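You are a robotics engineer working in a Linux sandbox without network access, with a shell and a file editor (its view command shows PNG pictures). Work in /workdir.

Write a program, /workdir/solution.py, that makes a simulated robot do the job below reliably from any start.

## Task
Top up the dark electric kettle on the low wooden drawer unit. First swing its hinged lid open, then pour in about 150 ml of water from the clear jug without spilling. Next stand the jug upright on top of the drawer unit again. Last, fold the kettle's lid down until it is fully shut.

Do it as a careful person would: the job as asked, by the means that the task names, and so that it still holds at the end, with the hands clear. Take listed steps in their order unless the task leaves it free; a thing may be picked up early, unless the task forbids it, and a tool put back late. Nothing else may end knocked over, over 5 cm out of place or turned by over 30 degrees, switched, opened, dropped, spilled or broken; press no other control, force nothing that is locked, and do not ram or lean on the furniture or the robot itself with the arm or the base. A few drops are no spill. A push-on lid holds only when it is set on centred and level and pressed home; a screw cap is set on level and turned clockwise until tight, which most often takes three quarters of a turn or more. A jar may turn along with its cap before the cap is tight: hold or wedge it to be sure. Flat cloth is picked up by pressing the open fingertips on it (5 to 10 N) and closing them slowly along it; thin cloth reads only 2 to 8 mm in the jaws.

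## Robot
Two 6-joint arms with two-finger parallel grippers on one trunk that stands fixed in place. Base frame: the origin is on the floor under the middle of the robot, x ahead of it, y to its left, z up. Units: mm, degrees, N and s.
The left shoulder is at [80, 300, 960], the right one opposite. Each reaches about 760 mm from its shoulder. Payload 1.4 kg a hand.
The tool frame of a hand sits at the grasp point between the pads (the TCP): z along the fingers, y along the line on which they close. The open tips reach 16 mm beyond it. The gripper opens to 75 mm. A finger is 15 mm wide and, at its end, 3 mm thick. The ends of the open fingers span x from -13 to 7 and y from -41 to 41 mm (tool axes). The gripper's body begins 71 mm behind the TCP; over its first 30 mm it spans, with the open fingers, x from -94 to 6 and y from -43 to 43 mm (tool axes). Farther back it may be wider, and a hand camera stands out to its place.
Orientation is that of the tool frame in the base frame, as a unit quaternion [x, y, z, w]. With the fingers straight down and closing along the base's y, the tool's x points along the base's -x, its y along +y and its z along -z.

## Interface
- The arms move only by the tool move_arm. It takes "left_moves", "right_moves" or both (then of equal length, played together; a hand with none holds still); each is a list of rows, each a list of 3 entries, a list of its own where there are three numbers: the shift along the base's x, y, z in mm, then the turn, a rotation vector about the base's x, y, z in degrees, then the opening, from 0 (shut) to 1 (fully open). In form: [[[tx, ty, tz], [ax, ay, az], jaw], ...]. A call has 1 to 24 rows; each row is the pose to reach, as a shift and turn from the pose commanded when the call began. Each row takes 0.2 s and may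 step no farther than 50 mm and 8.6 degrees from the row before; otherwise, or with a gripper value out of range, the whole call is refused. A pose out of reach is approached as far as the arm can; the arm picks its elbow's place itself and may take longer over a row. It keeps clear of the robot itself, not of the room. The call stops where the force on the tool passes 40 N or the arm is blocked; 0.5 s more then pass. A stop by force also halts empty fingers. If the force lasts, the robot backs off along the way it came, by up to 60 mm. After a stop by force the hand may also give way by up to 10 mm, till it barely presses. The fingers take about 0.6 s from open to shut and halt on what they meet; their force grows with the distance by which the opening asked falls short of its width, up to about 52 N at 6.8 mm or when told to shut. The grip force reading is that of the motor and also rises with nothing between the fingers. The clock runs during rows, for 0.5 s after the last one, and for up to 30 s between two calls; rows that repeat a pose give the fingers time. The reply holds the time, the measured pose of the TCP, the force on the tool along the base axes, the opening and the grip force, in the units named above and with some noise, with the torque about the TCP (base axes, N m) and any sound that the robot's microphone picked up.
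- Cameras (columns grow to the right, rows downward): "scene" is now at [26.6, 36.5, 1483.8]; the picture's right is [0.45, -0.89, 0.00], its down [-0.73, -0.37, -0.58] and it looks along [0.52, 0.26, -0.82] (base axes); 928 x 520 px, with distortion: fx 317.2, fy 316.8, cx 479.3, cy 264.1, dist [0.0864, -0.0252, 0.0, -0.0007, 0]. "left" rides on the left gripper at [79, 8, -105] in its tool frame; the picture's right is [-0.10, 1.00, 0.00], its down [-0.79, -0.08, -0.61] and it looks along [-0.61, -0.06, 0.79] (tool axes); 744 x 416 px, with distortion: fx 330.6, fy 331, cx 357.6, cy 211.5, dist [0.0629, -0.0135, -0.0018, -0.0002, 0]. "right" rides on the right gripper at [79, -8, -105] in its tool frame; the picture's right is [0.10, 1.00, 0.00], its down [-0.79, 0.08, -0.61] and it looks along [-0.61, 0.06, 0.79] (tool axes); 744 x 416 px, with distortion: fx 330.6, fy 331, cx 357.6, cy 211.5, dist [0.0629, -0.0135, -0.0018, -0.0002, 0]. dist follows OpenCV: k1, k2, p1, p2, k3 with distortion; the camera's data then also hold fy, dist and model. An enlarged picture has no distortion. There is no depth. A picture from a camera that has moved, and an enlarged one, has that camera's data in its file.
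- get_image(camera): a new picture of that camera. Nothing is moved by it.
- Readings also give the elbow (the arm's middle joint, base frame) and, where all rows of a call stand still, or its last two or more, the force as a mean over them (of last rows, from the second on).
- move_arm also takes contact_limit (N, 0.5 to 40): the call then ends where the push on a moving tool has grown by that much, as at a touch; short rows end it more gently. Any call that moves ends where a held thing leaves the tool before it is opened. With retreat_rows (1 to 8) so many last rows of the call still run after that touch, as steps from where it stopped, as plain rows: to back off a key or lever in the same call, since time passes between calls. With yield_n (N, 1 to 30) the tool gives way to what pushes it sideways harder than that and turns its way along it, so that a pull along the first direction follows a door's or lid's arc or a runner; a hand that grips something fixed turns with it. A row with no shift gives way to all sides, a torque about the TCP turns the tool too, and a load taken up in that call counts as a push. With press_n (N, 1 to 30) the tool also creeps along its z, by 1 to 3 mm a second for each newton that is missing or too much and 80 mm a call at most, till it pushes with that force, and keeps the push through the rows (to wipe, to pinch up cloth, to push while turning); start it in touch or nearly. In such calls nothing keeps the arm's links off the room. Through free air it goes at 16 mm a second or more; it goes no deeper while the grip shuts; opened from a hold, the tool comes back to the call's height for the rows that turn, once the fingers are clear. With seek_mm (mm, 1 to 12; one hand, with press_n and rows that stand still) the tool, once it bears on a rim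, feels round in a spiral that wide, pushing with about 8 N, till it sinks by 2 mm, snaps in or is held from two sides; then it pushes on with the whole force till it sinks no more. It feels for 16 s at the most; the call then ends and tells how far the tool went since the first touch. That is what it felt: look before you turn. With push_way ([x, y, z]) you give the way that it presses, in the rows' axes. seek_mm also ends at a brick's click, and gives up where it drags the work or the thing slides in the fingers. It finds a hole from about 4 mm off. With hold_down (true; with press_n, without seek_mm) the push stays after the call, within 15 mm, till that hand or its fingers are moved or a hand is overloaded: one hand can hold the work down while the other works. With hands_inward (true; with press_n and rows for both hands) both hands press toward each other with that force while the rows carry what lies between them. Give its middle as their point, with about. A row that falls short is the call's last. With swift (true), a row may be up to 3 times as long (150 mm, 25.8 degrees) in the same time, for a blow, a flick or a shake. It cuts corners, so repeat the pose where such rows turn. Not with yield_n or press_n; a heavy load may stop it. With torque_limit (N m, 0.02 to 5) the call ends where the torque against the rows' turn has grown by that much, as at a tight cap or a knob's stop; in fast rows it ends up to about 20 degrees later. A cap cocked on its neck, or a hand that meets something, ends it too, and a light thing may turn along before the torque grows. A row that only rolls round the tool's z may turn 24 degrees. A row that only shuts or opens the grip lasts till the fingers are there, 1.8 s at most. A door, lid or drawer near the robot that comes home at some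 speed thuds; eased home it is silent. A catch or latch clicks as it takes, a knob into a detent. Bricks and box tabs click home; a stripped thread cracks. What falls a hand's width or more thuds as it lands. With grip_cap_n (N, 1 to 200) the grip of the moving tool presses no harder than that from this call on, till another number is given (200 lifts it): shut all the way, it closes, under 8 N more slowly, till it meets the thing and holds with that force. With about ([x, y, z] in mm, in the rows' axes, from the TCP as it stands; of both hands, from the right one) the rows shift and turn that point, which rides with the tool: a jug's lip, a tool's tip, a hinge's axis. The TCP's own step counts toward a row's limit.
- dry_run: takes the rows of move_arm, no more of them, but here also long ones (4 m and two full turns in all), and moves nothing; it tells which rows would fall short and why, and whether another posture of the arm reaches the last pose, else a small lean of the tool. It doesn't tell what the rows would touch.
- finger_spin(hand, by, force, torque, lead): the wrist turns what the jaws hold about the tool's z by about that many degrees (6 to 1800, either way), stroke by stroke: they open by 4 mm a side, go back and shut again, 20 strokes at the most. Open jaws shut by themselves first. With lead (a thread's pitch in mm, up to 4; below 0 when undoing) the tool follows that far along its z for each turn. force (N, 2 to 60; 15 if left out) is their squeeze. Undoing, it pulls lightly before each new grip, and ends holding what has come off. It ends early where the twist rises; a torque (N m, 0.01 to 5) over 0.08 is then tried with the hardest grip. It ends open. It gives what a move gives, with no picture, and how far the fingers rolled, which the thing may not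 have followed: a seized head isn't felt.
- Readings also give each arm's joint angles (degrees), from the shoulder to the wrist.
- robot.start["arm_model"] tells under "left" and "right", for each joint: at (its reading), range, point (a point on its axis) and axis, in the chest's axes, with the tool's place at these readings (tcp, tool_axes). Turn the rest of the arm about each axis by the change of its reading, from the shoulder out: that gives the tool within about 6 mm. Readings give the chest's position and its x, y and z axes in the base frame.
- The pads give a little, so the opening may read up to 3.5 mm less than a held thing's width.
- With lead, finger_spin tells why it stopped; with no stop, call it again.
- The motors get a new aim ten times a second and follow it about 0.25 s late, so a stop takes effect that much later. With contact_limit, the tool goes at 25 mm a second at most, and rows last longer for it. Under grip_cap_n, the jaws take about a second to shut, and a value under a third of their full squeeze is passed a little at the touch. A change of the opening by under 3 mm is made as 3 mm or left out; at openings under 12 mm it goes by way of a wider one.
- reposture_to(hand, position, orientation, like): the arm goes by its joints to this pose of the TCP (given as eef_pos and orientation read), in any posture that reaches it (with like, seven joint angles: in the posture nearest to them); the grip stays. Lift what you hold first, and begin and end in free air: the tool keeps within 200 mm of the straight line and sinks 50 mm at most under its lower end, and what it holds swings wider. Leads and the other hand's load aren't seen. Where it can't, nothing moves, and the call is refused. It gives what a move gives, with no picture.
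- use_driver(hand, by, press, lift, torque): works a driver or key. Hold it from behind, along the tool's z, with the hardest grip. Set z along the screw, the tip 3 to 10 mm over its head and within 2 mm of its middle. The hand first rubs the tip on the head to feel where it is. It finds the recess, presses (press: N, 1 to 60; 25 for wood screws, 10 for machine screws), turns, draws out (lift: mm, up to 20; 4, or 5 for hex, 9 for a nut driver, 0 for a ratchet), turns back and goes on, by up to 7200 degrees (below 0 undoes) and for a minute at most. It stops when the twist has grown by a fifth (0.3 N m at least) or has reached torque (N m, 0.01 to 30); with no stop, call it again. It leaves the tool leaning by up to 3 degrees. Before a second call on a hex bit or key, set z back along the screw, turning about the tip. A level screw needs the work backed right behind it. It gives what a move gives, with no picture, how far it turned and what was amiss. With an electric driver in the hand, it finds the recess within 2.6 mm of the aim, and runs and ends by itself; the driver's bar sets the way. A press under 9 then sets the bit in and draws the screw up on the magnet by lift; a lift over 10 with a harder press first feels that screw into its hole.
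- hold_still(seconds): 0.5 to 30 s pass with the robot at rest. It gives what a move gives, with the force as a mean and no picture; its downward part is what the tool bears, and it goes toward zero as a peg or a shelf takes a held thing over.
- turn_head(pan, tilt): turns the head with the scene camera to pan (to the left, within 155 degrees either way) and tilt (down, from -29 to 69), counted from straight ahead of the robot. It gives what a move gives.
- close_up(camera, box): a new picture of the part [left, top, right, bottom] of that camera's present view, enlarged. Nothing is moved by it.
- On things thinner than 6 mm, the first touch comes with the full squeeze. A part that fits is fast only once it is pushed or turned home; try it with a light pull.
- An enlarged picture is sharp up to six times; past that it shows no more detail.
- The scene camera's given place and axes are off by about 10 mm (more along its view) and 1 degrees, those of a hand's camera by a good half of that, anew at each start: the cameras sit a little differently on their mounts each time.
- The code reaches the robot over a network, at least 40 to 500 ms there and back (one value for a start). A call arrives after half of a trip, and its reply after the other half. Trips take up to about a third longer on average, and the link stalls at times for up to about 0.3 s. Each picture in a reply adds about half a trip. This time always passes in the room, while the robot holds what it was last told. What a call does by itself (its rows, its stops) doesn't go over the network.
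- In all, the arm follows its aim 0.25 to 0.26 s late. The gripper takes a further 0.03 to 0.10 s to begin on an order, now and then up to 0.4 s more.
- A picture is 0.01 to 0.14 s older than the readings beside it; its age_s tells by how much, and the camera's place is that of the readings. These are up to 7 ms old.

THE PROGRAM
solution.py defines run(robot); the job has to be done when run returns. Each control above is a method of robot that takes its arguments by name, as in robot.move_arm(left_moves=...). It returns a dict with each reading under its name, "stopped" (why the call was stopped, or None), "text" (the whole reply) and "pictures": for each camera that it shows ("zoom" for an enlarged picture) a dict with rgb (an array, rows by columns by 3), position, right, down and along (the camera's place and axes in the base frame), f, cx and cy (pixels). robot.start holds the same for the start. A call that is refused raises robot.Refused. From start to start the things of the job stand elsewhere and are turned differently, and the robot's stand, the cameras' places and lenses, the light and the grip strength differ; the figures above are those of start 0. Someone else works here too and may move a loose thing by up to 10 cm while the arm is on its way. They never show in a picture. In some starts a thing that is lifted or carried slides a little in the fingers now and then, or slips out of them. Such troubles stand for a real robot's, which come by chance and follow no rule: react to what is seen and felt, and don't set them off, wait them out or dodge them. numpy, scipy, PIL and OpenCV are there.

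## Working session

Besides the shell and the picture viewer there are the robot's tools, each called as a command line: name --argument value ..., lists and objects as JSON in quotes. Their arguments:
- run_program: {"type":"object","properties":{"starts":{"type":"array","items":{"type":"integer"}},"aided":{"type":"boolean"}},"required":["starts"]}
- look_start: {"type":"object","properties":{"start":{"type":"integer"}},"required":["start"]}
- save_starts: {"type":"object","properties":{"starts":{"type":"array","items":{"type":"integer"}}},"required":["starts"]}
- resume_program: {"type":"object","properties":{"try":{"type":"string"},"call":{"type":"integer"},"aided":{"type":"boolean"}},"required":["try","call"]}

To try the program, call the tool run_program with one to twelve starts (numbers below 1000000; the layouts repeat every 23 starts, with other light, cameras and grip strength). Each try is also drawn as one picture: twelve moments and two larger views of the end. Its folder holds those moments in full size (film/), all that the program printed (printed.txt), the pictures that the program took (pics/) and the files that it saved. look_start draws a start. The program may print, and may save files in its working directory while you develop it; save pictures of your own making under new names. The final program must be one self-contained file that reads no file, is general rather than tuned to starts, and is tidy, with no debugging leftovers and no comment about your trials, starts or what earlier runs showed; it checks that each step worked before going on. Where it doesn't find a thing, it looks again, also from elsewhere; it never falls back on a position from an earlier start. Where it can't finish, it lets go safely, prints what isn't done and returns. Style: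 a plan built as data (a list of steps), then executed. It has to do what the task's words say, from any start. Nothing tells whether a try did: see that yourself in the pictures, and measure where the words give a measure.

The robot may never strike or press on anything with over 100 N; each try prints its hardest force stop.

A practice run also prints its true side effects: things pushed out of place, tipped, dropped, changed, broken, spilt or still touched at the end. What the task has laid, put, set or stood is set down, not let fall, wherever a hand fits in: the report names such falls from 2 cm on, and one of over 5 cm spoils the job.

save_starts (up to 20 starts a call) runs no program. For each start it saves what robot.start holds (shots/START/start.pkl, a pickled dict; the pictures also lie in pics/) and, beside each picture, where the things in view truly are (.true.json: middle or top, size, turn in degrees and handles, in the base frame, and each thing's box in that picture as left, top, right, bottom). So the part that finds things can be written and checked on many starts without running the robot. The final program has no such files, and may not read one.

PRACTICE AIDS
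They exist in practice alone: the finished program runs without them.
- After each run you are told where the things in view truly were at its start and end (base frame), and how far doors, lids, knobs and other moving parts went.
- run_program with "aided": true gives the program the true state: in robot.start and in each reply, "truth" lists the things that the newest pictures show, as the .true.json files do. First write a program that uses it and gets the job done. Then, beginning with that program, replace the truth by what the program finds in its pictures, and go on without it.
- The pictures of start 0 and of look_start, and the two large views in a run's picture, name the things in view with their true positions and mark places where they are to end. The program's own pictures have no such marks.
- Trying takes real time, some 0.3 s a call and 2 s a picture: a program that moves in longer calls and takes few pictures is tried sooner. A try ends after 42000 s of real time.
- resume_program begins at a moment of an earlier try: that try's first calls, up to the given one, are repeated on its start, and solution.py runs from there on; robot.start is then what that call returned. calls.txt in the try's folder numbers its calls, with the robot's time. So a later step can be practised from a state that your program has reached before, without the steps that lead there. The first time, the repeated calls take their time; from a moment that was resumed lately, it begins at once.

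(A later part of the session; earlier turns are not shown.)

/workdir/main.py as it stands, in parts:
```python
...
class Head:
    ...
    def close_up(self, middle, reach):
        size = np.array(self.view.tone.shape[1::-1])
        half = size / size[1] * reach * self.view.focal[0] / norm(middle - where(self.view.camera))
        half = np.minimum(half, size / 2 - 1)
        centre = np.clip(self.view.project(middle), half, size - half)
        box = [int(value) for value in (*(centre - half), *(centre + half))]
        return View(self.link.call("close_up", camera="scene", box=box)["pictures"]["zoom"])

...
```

View /tmp/m.png

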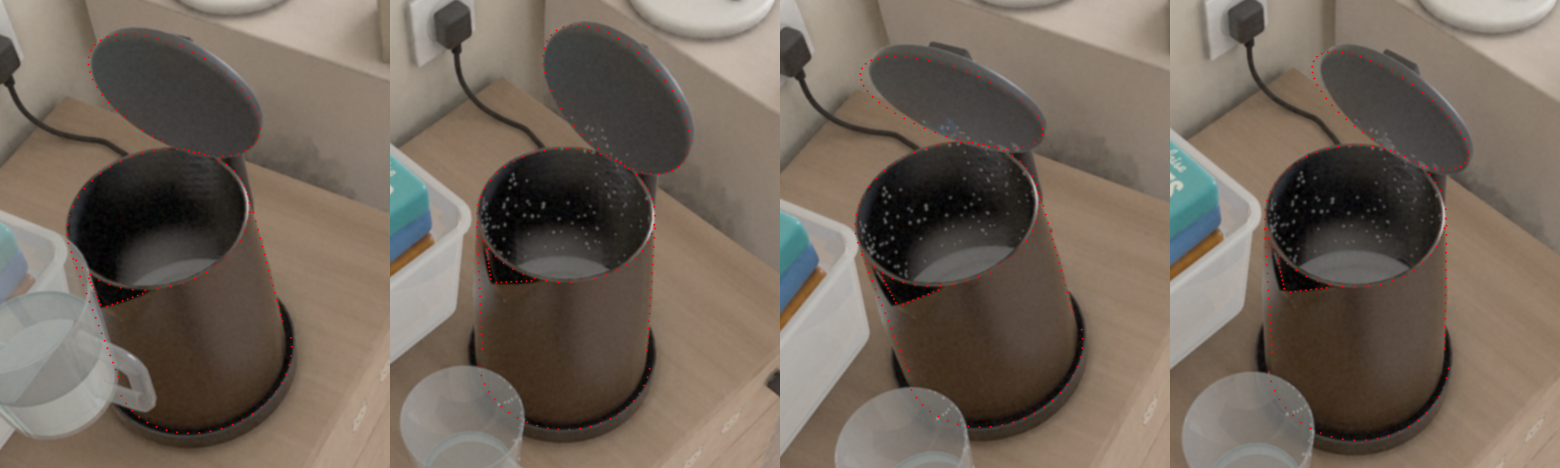

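run_program --starts '[103,110,111]' --aided true

```text
start 103: the program ran to its end; ended at 237 s after 134 calls; force stops 0; side effects: none; picture: runs/036_start103/film.png
truly, at the start (base frame, mm): kettle lid middle [533.0, -17.0, 830.0], turned to -0.0 degrees (shut 0.0, open 85.0); water jug middle [390.0, 94.0, 660.0], turned 46.0 degrees; electric kettle middle [551.0, -32.0, 719.0], turned -40.0 degrees; pedestal top top [607.0, 49.0, 600.0], turned -45.0 degrees; tissue pack middle [590.0, 187.0, 761.0], turned -137.0 degrees; tissue pack middle [590.0, 187.0, 726.0], turned -133.0 degrees; tissue pack middle [590.0, 187.0, 691.0], turned -137.0 degrees; tissue pack middle [590.0, 187.0, 656.0], turned -133.0 degrees; cup lid middle [700.0, -403.0, 894.0], turned -135.0 degrees; clear tub middle [598.0, 202.0, 670.0], turned -135.0 degrees; takeaway cup middle [700.0, -403.0, 805.0], turned -135.0 degrees; tissue pack middle [590.0, 187.0, 621.0], turned -137.0 degrees; small card box middle [757.0, -304.0, 767.0], turned -105.0 degrees; pedestal key middle [550.0, -234.0, 538.0], turned -135.0 degrees; pedestal lock middle [565.0, -222.0, 538.0], turned to 90.0 degrees (shut 0.0, open 90.0); kettle base middle [534.0, -18.0, 611.0], turned -40.0 degrees
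truly, at the end (base frame, mm): kettle lid middle [532.0, -17.0, 830.0], turned to -0.0 degrees (shut 0.0, open 85.0); water jug middle [416.0, 84.0, 660.0], turned 51.0 degrees; electric kettle middle [550.0, -32.0, 719.0], turned -40.0 degrees; tissue pack middle [590.0, 187.0, 761.0], turned -137.0 degrees; tissue pack middle [590.0, 187.0, 726.0], turned -133.0 degrees; tissue pack middle [590.0, 187.0, 691.0], turned -137.0 degrees; cup lid middle [700.0, -403.0, 894.0], turned -135.0 degrees; tissue pack middle [590.0, 187.0, 656.0], turned -133.0 degrees; takeaway cup middle [700.0, -403.0, 805.0], turned -135.0 degrees; clear tub middle [598.0, 202.0, 670.0], turned -135.0 degrees; tissue pack middle [590.0, 187.0, 621.0], turned -137.0 degrees; small card box middle [757.0, -304.0, 767.0], turned -105.0 degrees
truly, parts that move: kettle lid turns from 0 (shut) to 85 (open) degrees: -0 at the start, -0 to 85 on the way, -0 at the end; pedestal lock turns from 0 (shut) to 90 (open) degrees: 90 at the start, 90 to 90 on the way, 90 at the end; pedestal top drawer slides from 0 (shut) to 330 (open) mm: 0 at the start, 0 to 0 on the way, 0 at the end; desk lamp head turns from 0 (shut) to 60 (open) degrees: 48 at the start, 48 to 48 on the way, 48 at the end; desk lamp power button slides from 0 (shut) to 2 (open) mm: -0 at the start, -0 to -0 on the way, -0 at the end; pedestal middle drawer slides from 0 (shut) to 330 (open) mm: 0 at the start, 0 to 0 on the way, 0 at the end
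Done: about 154 ml poured, the jug stands, the lid is shut.

start 110: the program ran to its end; ended at 294 s after 164 calls; force stops 0; side effects: spilled 5 ml or g; something was spilt; picture: runs/036_start110/film.png
truly, at the start (base frame, mm): kettle lid middle [533.0, -17.0, 830.0], turned to -0.0 degrees (shut 0.0, open 85.0); water jug middle [383.0, 76.0, 660.0], turned -143.0 degrees; electric kettle middle [551.0, -32.0, 719.0], turned -40.0 degrees; pedestal top top [607.0, 49.0, 600.0], turned -45.0 degrees; tissue pack middle [590.0, 187.0, 761.0], turned -137.0 degrees; tissue pack middle [590.0, 187.0, 726.0], turned -133.0 degrees; tissue pack middle [590.0, 187.0, 691.0], turned -137.0 degrees; tissue pack middle [590.0, 187.0, 656.0], turned -133.0 degrees; clear tub middle [598.0, 202.0, 670.0], turned -135.0 degrees; cup lid middle [700.0, -403.0, 894.0], turned -135.0 degrees; takeaway cup middle [700.0, -403.0, 805.0], turned -135.0 degrees; tissue pack middle [590.0, 187.0, 621.0], turned -137.0 degrees; small card box middle [757.0, -304.0, 767.0], turned -105.0 degrees; pedestal key middle [550.0, -234.0, 538.0], turned -135.0 degrees; kettle switch middle [617.0, -88.0, 639.0], turned to 0.0 degrees (shut 0.0, open 14.0); pedestal lock middle [565.0, -222.0, 538.0], turned to 90.0 degrees (shut 0.0, open 90.0)
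truly, at the end (base frame, mm): kettle lid middle [534.0, -18.0, 830.0], turned to -0.0 degrees (shut 0.0, open 85.0); water jug middle [424.0, 107.0, 660.0], turned -159.0 degrees; electric kettle middle [551.0, -31.0, 719.0], turned -37.0 degrees; tissue pack middle [590.0, 187.0, 761.0], turned -137.0 degrees; tissue pack middle [590.0, 187.0, 726.0], turned -133.0 degrees; tissue pack middle [590.0, 187.0, 691.0], turned -137.0 degrees; cup lid middle [700.0, -403.0, 894.0], turned -135.0 degrees; tissue pack middle [590.0, 187.0, 656.0], turned -133.0 degrees; clear tub middle [598.0, 202.0, 670.0], turned -135.0 degrees; takeaway cup middle [700.0, -403.0, 805.0], turned -135.0 degrees; tissue pack middle [590.0, 187.0, 621.0], turned -137.0 degrees; small card box middle [757.0, -304.0, 767.0], turned -105.0 degrees
truly, parts that move: kettle lid turns from 0 (shut) to 85 (open) degrees: -0 at the start, -0 to 84.2 on the way, -0 at the end; kettle switch turns from 0 (shut) to 14 (open) degrees: 0 at the start, 0 to 0 on the way, 0 at the end; pedestal lock turns from 0 (shut) to 90 (open) degrees: 90 at the start, 90 to 90 on the way, 90 at the end; pedestal top drawer slides from 0 (shut) to 330 (open) mm: 0 at the start, 0 to 0 on the way, 0 at the end; desk lamp head turns from 0 (shut) to 60 (open) degrees: 48 at the start, 48 to 48 on the way, 48 at the end; desk lamp power button slides from 0 (shut) to 2 (open) mm: -0 at the start, -0 to -0 on the way, -0 at the end; pedestal middle drawer slides from 0 (shut) to 330 (open) mm: 0 at the start, 0 to 0 on the way, 0 at the end
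Setback: the left arm was stopped: stopped in row 9 (left hand): the held thing left the tool; the commanded pose is now the measured one.
Setback: the fingers missed the lid's knob.
Done: about 147 ml poured, the jug stands, the lid is shut.

start 111: the program ran to its end; ended at 268 s after 148 calls; force stops 0; side effects: none; picture: runs/036_start111/film.png
truly, at the start (base frame, mm): kettle lid middle [603.0, -17.0, 830.0], turned to -0.0 degrees (shut 0.0, open 85.0); water jug middle [441.0, 64.0, 660.0], turned -136.0 degrees; electric kettle middle [621.0, -32.0, 719.0], turned -40.0 degrees; tissue pack middle [661.0, 187.0, 761.0], turned -137.0 degrees; tissue pack middle [661.0, 187.0, 726.0], turned -133.0 degrees; tissue pack middle [661.0, 187.0, 691.0], turned -137.0 degrees; tissue pack middle [661.0, 187.0, 656.0], turned -133.0 degrees; clear tub middle [668.0, 202.0, 670.0], turned -135.0 degrees; cup lid middle [771.0, -403.0, 894.0], turned -135.0 degrees; takeaway cup middle [771.0, -403.0, 805.0], turned -135.0 degrees; pedestal key middle [621.0, -234.0, 538.0], turned -135.0 degrees; pedestal lock middle [636.0, -222.0, 538.0], turned to 90.0 degrees (shut 0.0, open 90.0); kettle base middle [605.0, -18.0, 611.0], turned -40.0 degrees; small card box middle [827.0, -304.0, 767.0], turned -105.0 degrees
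truly, at the end (base frame, mm): kettle lid middle [605.0, -16.0, 830.0], turned to -0.0 degrees (shut 0.0, open 85.0); water jug middle [471.0, 52.0, 660.0], turned -126.0 degrees; electric kettle middle [622.0, -31.0, 719.0], turned -37.0 degrees; tissue pack middle [661.0, 187.0, 761.0], turned -137.0 degrees; tissue pack middle [661.0, 187.0, 726.0], turned -133.0 degrees; tissue pack middle [661.0, 187.0, 691.0], turned -137.0 degrees; cup lid middle [771.0, -403.0, 894.0], turned -135.0 degrees; tissue pack middle [661.0, 187.0, 656.0], turned -133.0 degrees; clear tub middle [668.0, 202.0, 670.0], turned -135.0 degrees
truly, parts that move: kettle lid turns from 0 (shut) to 85 (open) degrees: -0 at the start, -0 to 85 on the way, -0 at the end; pedestal lock turns from 0 (shut) to 90 (open) degrees: 90 at the start, 90 to 90 on the way, 90 at the end; pedestal top drawer slides from 0 (shut) to 330 (open) mm: 0 at the start, 0 to 0 on the way, 0 at the end; desk lamp head turns from 0 (shut) to 60 (open) degrees: 48 at the start, 48 to 48 on the way, 48 at the end; desk lamp power button slides from 0 (shut) to 2 (open) mm: -0 at the start, -0 to -0 on the way, -0 at the end; pedestal middle drawer slides from 0 (shut) to 330 (open) mm: 0 at the start, 0 to 0 on the way, 0 at the end
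Done: about 151 ml poured, the jug stands, the lid is shut.
```

```bash
cd /workdir; python sl.py 036; f(){ sed -e 's/lid [-0-9.]* K [-0-9. ]*t[0-9]* y[-0-9.]*//' | cut -c1-170; }; grep -A27 -m1 ">> grip_jug" runs/036_start110/log.txt | f; echo; awk '/>> lid_is_shut/{c++} c==1||c==2' runs/036_start110/log.txt | grep -v -E "fit |kettle angle|look" | sed 's/ J [0-9. ]*t[0-9]* y[-0-9.]*//' | cut -c1-150 | head -36
```

```text
103: (lid -0.3/-0.0) K.38 K.38 k.59 L.48 k.64 pop9 (lid 84.7/85.0) [V205.7 .60] j.35 j.20 j.25 j.24 j.19 j.25 j.24 <tilt 71.7/72> j.25 [V75.4 .16] <tilt 75.0/76> j.23 [V45.2 .12] j.17 j.24 slidez0.4r-1.0 [V51.8 .51] (lid 84.6/84.9) k.66 k.63 press14 (lid -0.2/-0.0)
110: (lid 0.2/-0.0) K.42 K.40 k.67 L.63 k.55 pop6 (lid 82.8/83.6) [V277.4 .49] j.42 j.27 j.27 j.27 
      !![lift_jug] the left arm was stopped: stopped in row 9 (left hand): the held th
      [V264.6 .35] j.31 j.21 j.24 j.26 j.22 j.28 j.26 <tilt 65.0/65> j.26 [V153.2 .31] <tilt 67.2/67> j.26 [V128.6 .29] j.22 j.25 slidez1.3r-2.3 [V130.2 .45] (lid 82.6/83.4) k.69 k.59 
      !![grip_knob] the fingers missed the lid's knob
      (lid 1.2/2.6) k.69 L.63 k.56 press12 (lid 0.1/-0.0)
111: (lid 0.1/-0.0) K.41 K.44 k.70 L.55 k.72 pop7 (lid 82.3/85.0) [V244.2 .45] j.42 j.28 j.32 j.33 j.21 j.23 j.28 <tilt 67.3/67> j.26 [V123.8 .33] <tilt 70.4/70> j.29 [V90.0 .29] j.27 j.29 slidez2.1r-5.6 [V93.7 .39] (lid 82.4/84.9) k.67 k.67 press18 (lid 0.0/-0.0)
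>> grip_jug #49
   #50 t85.9 l n9 P 375.7 124.9 893.9 F -0.6 -0.3 1.2 w75.0 |  J 383.0 76.0 660.0 t0 y-143.0
   #51 t88.0 l n6 P 376.1 124.3 795.0 F 0.4 0.9 2.3 w75.0 |  J 383.0 76.0 660.0 t0 y-143.0
   look #52 left
   fit outlined_jug_shape sc 0.42 move -5.0 1.7 2.8 turn -0.4 0.7 0.0
   #53 t90.8 l n5 P 384.6 126.9 759.6 F -1.1 -0.2 3.5 w34.0 |  J 383.0 76.0 660.0 t0 y-143.0
   look #54 left
   fit outlined_jug_shape sc 0.27 move 1.4 0.2 -0.6 turn 0.5 0.4 0.0
   #55 t93.8 l n7 P 399.0 125.6 706.9 F -1.4 -0.3 1.5 w34.0 |  J 383.0 76.0 660.0 t0 y-143.0
   #56 t94.9 l n2 P 398.3 126.8 705.1 F -1.9 0.7 1.9 w34.0 |  J 383.0 76.0 660.0 t0 y-143.0
   #57 t97.3 l n7 P 397.6 127.9 704.7 F -2.0 1.2 3.7 w6.0 |  J 380.0 77.0 662.0 t2 y-145.0
   look #58 left
   fit held_jug_shape sc 0.27 slide 1.3 -1.1 -0.2 -1.8 1.9
<< grip_jug None lid 82.8 V 277.4 offL -16.9 0.9 0.6 offR 6.3 -8.6 -19.5 skew 3.3 0.4 -1.3 |   J 380.0 77.0 662.0 t2 y-145.0
>> lift_jug #58
   #59 t100.3 l n7 P 414.0 116.0 739.5 F -0.5 -0.1 -6.4 w6.0 |  J 396.0 67.0 694.0 t1 y-145.0   est J 404.0 78.7 697.1 t1.5
   look #60 left
   fit held_jug_shape sc 0.27 slide 1.2 -1.2 -0.1 -1.9 1.8
   #61 t104.0 l n18 P 427.0 109.6 857.5 F -0.6 -0.3 -0.5 w0.0 |  J 401.0 128.0 660.0 t0 y-159.0 stopped in row 9 (left hand): the held thing left the tool; the commanded 
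!! the left arm was stopped: stopped in row 9 (left hand): the held thing left the tool; the commanded pose is now the measured one
>> clear_hands #61
   #62 t106.0 l n6 P 427.0 109.4 857.6 F -0.4 -0.6 -0.4 w0.0 |  J 401.0 128.0 660.0 t0 y-159.0
   #63 t109.8 l n15 P 388.8 116.6 1051.1 F 0.6 0.6 -1.8 w0.0 |  J 401.0 128.0 660.0 t0 y-159.0
   #64 t112.4 l n9 P 370.5 297.8 944.5 F -5.5 -0.9 -1.5 w75.0 |  J 401.0 128.0 660.0 t0 y-159.0
<< clear_hands None lid 82.8 V 277.4 offL -16.9 0.9 0.6 offR 6.3 -8.6 -19.5 skew 3.3 0.4 -1.3 |   J 401.0 128.0 660.0 t0 y-159.0
>> water_is_poured #64
   fit jug_shape sc 0.46 move -3.7 -2.7 9.5 turn -0.3 -1.0 0.0
   water 264.6 sc 0.35 ()

>> lid_is_shut #118
<< lid_is_shut False lid 82.6 V 130.2 offL -16.9 0.9 0.6 offR 6.3 -8.6 -19.5 skew 4.8 -0.6 -0.8 |  lid 83.4 K 551.0 -31.0 719.0 t1 y-37.0
>> grip_knob #121
   #122 t221.8 r n22 P 591.4 -184.2 913.3 F -2.3 0.2 2.7 w74.5 | lid 83.4 K 551.0 -31.0 719.0 t1 y-37.0
   knob sc 0.69 shift -15.6 0.0 5.4
   #124 t224.3 r n6 P 623.3 -125.3 927.8 F -6.6 -0.3 1.7 w41.5 | lid 83.4 K 551.0 -31.0 719.0 t1 y-37.0
   knob sc 0.59 shift -3.6 0.0 -1.8
   #126 t226.9 r n7 P 609.1 -78.6 923.4 F 4.4 -0.5 -1.6 w41.5 | lid 83.4 K 551.0 -31.0 719.0 t1 y-37.0
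   #127 t228.1 r n2 P 607.5 -77.0 924.8 F 6.3 0.3 -2.5 w41.5 | lid 83.4 K 551.0 -31.0 719.0 t1 y-37.0
   #128 t229.2 r n2 P 607.0 -76.7 925.3 F -2.3 -0.6 -1.5 w41.5 | lid 83.4 K 551.0 -31.0 719.0 t1 y-37.0
   #129 t230.6 r n3 P 602.4 -72.6 925.2 F 5.0 0.2 -3.5 w41.5 | lid 83.4 K 551.0 -31.0 719.0 t1 y-37.0
   #130 t233.0 r n7 P 602.7 -72.7 927.3 F 2.9 0.0 -2.6 w0.0 | lid 59.9 K 551.0 -31.0 719.0 t1 y-37.0
!! the fingers missed the lid's knob
>> clear_hands #130
   #131 t234.9 r n6 P 602.9 -73.2 927.0 F 1.7 -0.9 -1.4 w0.0 | lid 59.9 K 551.0 -31.0 719.0 t1 y-37.0
   #132 t237.1 r n7 P 585.6 -160.3 931.9 F 3.7 0.0 -2.3 w0.0 | lid 59.9 K 551.0 -31.0 719.0 t1 y-37.0
   #133 t242.3 r n22 P 346.3 -300.9 948.4 F 2.9 -0.7 0.1 w75.0 | lid 59.8 K 551.0 -31.0 719.0 t1 y-37.0
<< clear_hands None lid 82.6 V 130.2 offL -16.9 0.9 0.6 offR 6.3 -8.6 -19.5 skew 4.8 -0.6 -0.8 |  lid 59.8 K 551.0 -31.0 719.0 t1 y-37.0
>> lid_is_shut #133
<< lid_is_shut False lid 1.2 V 130.2 offL -16.9 0.9 0.6 offR 6.3 -8.6 -19.5 skew 4.8 -0.6 -0.8 |  lid 2.6 K 551.0 -31.0 719.0 t1 y-37.0
>> grip_knob #141
   #142 t259.3 r n19 P 451.4 -84.4 876.2 F -1.6 0.5 2.0 w75.0 | lid 2.6 K 551.0 -31.0 719.0 t1 y-37.0
   #143 t260.5 r n2 P 454.5 -83.0 877.1 F -3.8 -1.9 0.5 w75.0 | lid 2.6 K 551.0 -31.0 719.0 t1 y-37.0
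   knob sc 0.69 shift -7.8 0.0 9.0
   #145 t263.1 r n6 P 486.6 -24.3 874.0 F -3.4 -2.2 1.1 w41.0 | lid 2.6 K 551.0 -31.0 719.0 t1 y-37.0
   knob sc 0.56 shift 2.4 0.0 2.4
   #147 t265.5 r n6 P 506.0 -3.2 837.9 F -3.3 -2.7 2.2 w41.0 | lid 2.6 K 551.0 -31.0 719.0 t1 y-37.0
   #148 t266.8 r n3 P 506.8 -2.1 831.7 F -2.5 -3.3 3.8 w41.0 | lid 2.6 K 551.0 -31.0 719.0 t1 y-37.0
   #149 t269.1 r n7 P 506.6 -1.7 831.5 F -1.3 -1.9 1.6 w14.5 | lid 2.4 K 551.0 -31.0 719.0 t1 y-37.0
<< grip_knob None lid 1.2 V 130.2 offL -16.9 0.9 0.6 offR 0.5 -8.0 -9.0 skew 4.8 -0.6 -0.8 |  lid 2.4 K 551.0 -31.0 719.0 t1 y-37.0
>> lower_lid #149
   #150 t271.3 r n7 P 506.4 -1.4 831.5 F -2.9 -1.2 2.1 w14.8 | lid 2.4 K 551.0 -31.0 719.0 t1 y-37.0
   #151 t272.3 r n1 P 506.9 -2.3 831.4 F -4.2 -1.6 3.2 w14.8 | lid 2.4 K 551.0 -31.0 719.0 t1 y-37.0
<< lower_lid None lid 1.2 V 130.2 offL -16.9 0.9 0.6 offR 0.5 -8.0 -9.0 skew 4.8 -0.6 -0.8 |  lid 2.4 K 551.0 -31.0 719.0 t1 y-37.0
>> press_lid_home #151
   #152 t273.5 r n2 P 506.6 -2.6 831.0 F 0.7 -0.1 1.8 w14.8 | lid 2.4 K 551.0 -31.0 719.0 t1 y-37.0
```

```bash
cd /workdir && cat > solution.py <<'E'
import numpy as np
def run(robot):
    p=robot.get_image(camera='scene')['pictures']['scene']
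    d=np.array(robot.start['right_eef_pos'])-p['position']
    u=p['cx']+p['f']*(d@p['right'])/(d@p['along']);v=p['cy']+p['f']*(d@p['down'])/(d@p['along'])
    robot.close_up(camera='scene',box=[int(u-77),int(v-43),int(u+77),int(v+43)])
    robot.get_image(camera='right')
    print(robot.start['right_eef_pos'],robot.start['right_width'],robot.start['right_joint angles'])
    r=robot.move_arm(right_moves=[[[0,0,0],[0,0,0],.27]]*5)
    robot.close_up(camera='scene',box=[int(u-77),int(v-43),int(u+77),int(v+43)])
    robot.get_image(camera='left')
    raise SystemExit
E
sed -n 10,26p runs/035_start103/calls.txt | tr '\n' ';'; echo; sed -n 118,138p runs/035_start111/calls.txt | tr '\n' ';'
```

```text
10 18.5 s move_arm;11 18.7 s get_image;12 19.3 s get_image;13 21.3 s move_arm;14 22.4 s move_arm;15 22.7 s get_image;16 24.9 s move_arm;17 26.1 s move_arm;18 27.2 s move_arm;19 28.5 s move_arm;20 30.8 s move_arm;21 32.8 s move_arm;22 34.9 s move_arm;23 38.9 s move_arm;24 40.8 s move_arm;25 43.0 s move_arm;26 47.9 s move_arm;
118 216.1 s move_arm;119 216.4 s get_image;120 218.4 s move_arm;121 219.6 s move_arm;122 220.8 s move_arm;123 222.0 s move_arm;124 223.1 s move_arm;125 223.4 s get_image;126 225.8 s move_arm;127 227.0 s move_arm;128 228.2 s move_arm;129 229.4 s move_arm;130 230.5 s move_arm;131 233.3 s move_arm;132 235.7 s move_arm;133 237.7 s move_arm;134 239.9 s move_arm;135 245.3 s move_arm;136 246.6 s turn_head;137 246.9 s get_image;138 247.5 s close_up;
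```

resume_program --try "036_start110" --call 129 --aided true

```text
start 110: the program ran to its end; ended at 235 s after 6 calls; force stops 0; side effects: spilled 5 ml or g; kettle lid is still touched; something was spilt; picture: runs/037_start110/film.png
truly, at the start (base frame, mm): kettle lid middle [533.0, -17.0, 830.0], turned to -0.0 degrees (shut 0.0, open 85.0); water jug middle [383.0, 76.0, 660.0], turned -143.0 degrees; electric kettle middle [551.0, -32.0, 719.0], turned -40.0 degrees; pedestal top top [607.0, 49.0, 600.0], turned -45.0 degrees; tissue pack middle [590.0, 187.0, 761.0], turned -137.0 degrees; tissue pack middle [590.0, 187.0, 726.0], turned -133.0 degrees; tissue pack middle [590.0, 187.0, 691.0], turned -137.0 degrees; tissue pack middle [590.0, 187.0, 656.0], turned -133.0 degrees; clear tub middle [598.0, 202.0, 670.0], turned -135.0 degrees; cup lid middle [700.0, -403.0, 894.0], turned -135.0 degrees; takeaway cup middle [700.0, -403.0, 805.0], turned -135.0 degrees; tissue pack middle [590.0, 187.0, 621.0], turned -137.0 degrees; small card box middle [757.0, -304.0, 767.0], turned -105.0 degrees; pedestal key middle [550.0, -234.0, 538.0], turned -135.0 degrees; kettle switch middle [617.0, -88.0, 639.0], turned to 0.0 degrees (shut 0.0, open 14.0); pedestal lock middle [565.0, -222.0, 538.0], turned to 90.0 degrees (shut 0.0, open 90.0)
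truly, at the end (base frame, mm): kettle lid middle [582.0, -55.0, 895.0], turned to 83.3 degrees (shut 0.0, open 85.0); water jug middle [424.0, 107.0, 660.0], turned -159.0 degrees; electric kettle middle [551.0, -31.0, 719.0], turned -37.0 degrees; pedestal top top [607.0, 49.0, 600.0], turned -45.0 degrees; tissue pack middle [590.0, 187.0, 761.0], turned -137.0 degrees; tissue pack middle [590.0, 187.0, 726.0], turned -133.0 degrees; small card box middle [757.0, -304.0, 767.0], turned -105.0 degrees; kettle base middle [534.0, -18.0, 611.0], turned -40.0 degrees; cup lid middle [700.0, -403.0, 894.0], turned -135.0 degrees; desk lamp head middle [894.0, -188.0, 1045.0], turned to 48.0 degrees (shut 0.0, open 60.0); tissue pack middle [590.0, 187.0, 691.0], turned -137.0 degrees; takeaway cup middle [700.0, -403.0, 805.0], turned -135.0 degrees; tissue pack middle [590.0, 187.0, 656.0], turned -133.0 degrees; desk lamp power button middle [884.0, -198.0, 746.0], slid to -0.0 (shut 0.0, open 2.0); clear tub middle [598.0, 202.0, 670.0], turned -135.0 degrees; desk lamp middle [916.0, -166.0, 912.0], turned -45.0 degrees
truly, parts that move: kettle lid turns from 0 (shut) to 85 (open) degrees: -0 at the start, -0 to 84.2 on the way, 83.3 at the end; kettle switch turns from 0 (shut) to 14 (open) degrees: 0 at the start, 0 to 0 on the way, 0 at the end; pedestal lock turns from 0 (shut) to 90 (open) degrees: 90 at the start, 90 to 90 on the way, 90 at the end; pedestal top drawer slides from 0 (shut) to 330 (open) mm: 0 at the start, 0 to 0 on the way, 0 at the end; desk lamp head turns from 0 (shut) to 60 (open) degrees: 48 at the start, 48 to 48 on the way, 48 at the end; desk lamp power button slides from 0 (shut) to 2 (open) mm: -0 at the start, -0 to -0 on the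 way, -0 at the end; pedestal middle drawer slides from 0 (shut) to 330 (open) mm: 0 at the start, 0 to 0 on the way, 0 at the end
[602.4, -72.6, 925.5] 41.5 [6.3, 59.1, 0.0, 81.8, -46.2, 29.3, 79.3]
```

```bash
cd /workdir && cp main.py solution.py && ls && ls runs | tail -5 && ls runs/037_start110/pics | tail -20 && wc -l main.py dev.py
```

```text
base028.py
cand035.py
dbg.py
dev.py
dv.py
e1.py
e10.py
e11.py
e2.py
e3.py
e4.py
e5.py
e6.py
e7.py
e8.py
e9.py
f1.py
f2.py
f3.py
f4.py
fitf.py
fitk.py
fp.py
h1.py
h2.py
h3.py
h4.py
h5.py
h6.py
h7.py
h8.py
k1.py
k2.py
k3.py
k4.py
k5.py
k6.py
k7.py
k8.py
k9.py
kin.py
lib0.py
lib1.py
lib2.py
log.txt
main.py
models.py
mont.py
pics
q1.py
runs
shots
show.sh
sl.py
sm.py
solution.py
start0
t1.py
t2.py
t3.py
t4.py
t5.py
t6.py
t7.py
tab.py
v1.py
v2.py
v3.py
v4.py
v5.py
v6.py
v7.py
vis.py
w5.py
w6.py
w7.py
w8.py
x1.py
x2.py
035_start111
036_start103
036_start110
036_start111
037_start110
159_scene.json
159_scene.png
160_zoom.json
160_zoom.png
161_right.json
161_right.png
163_zoom.json
163_zoom.png
164_left.json
164_left.png
 1018 main.py
   81 dev.py
 1099 total
```

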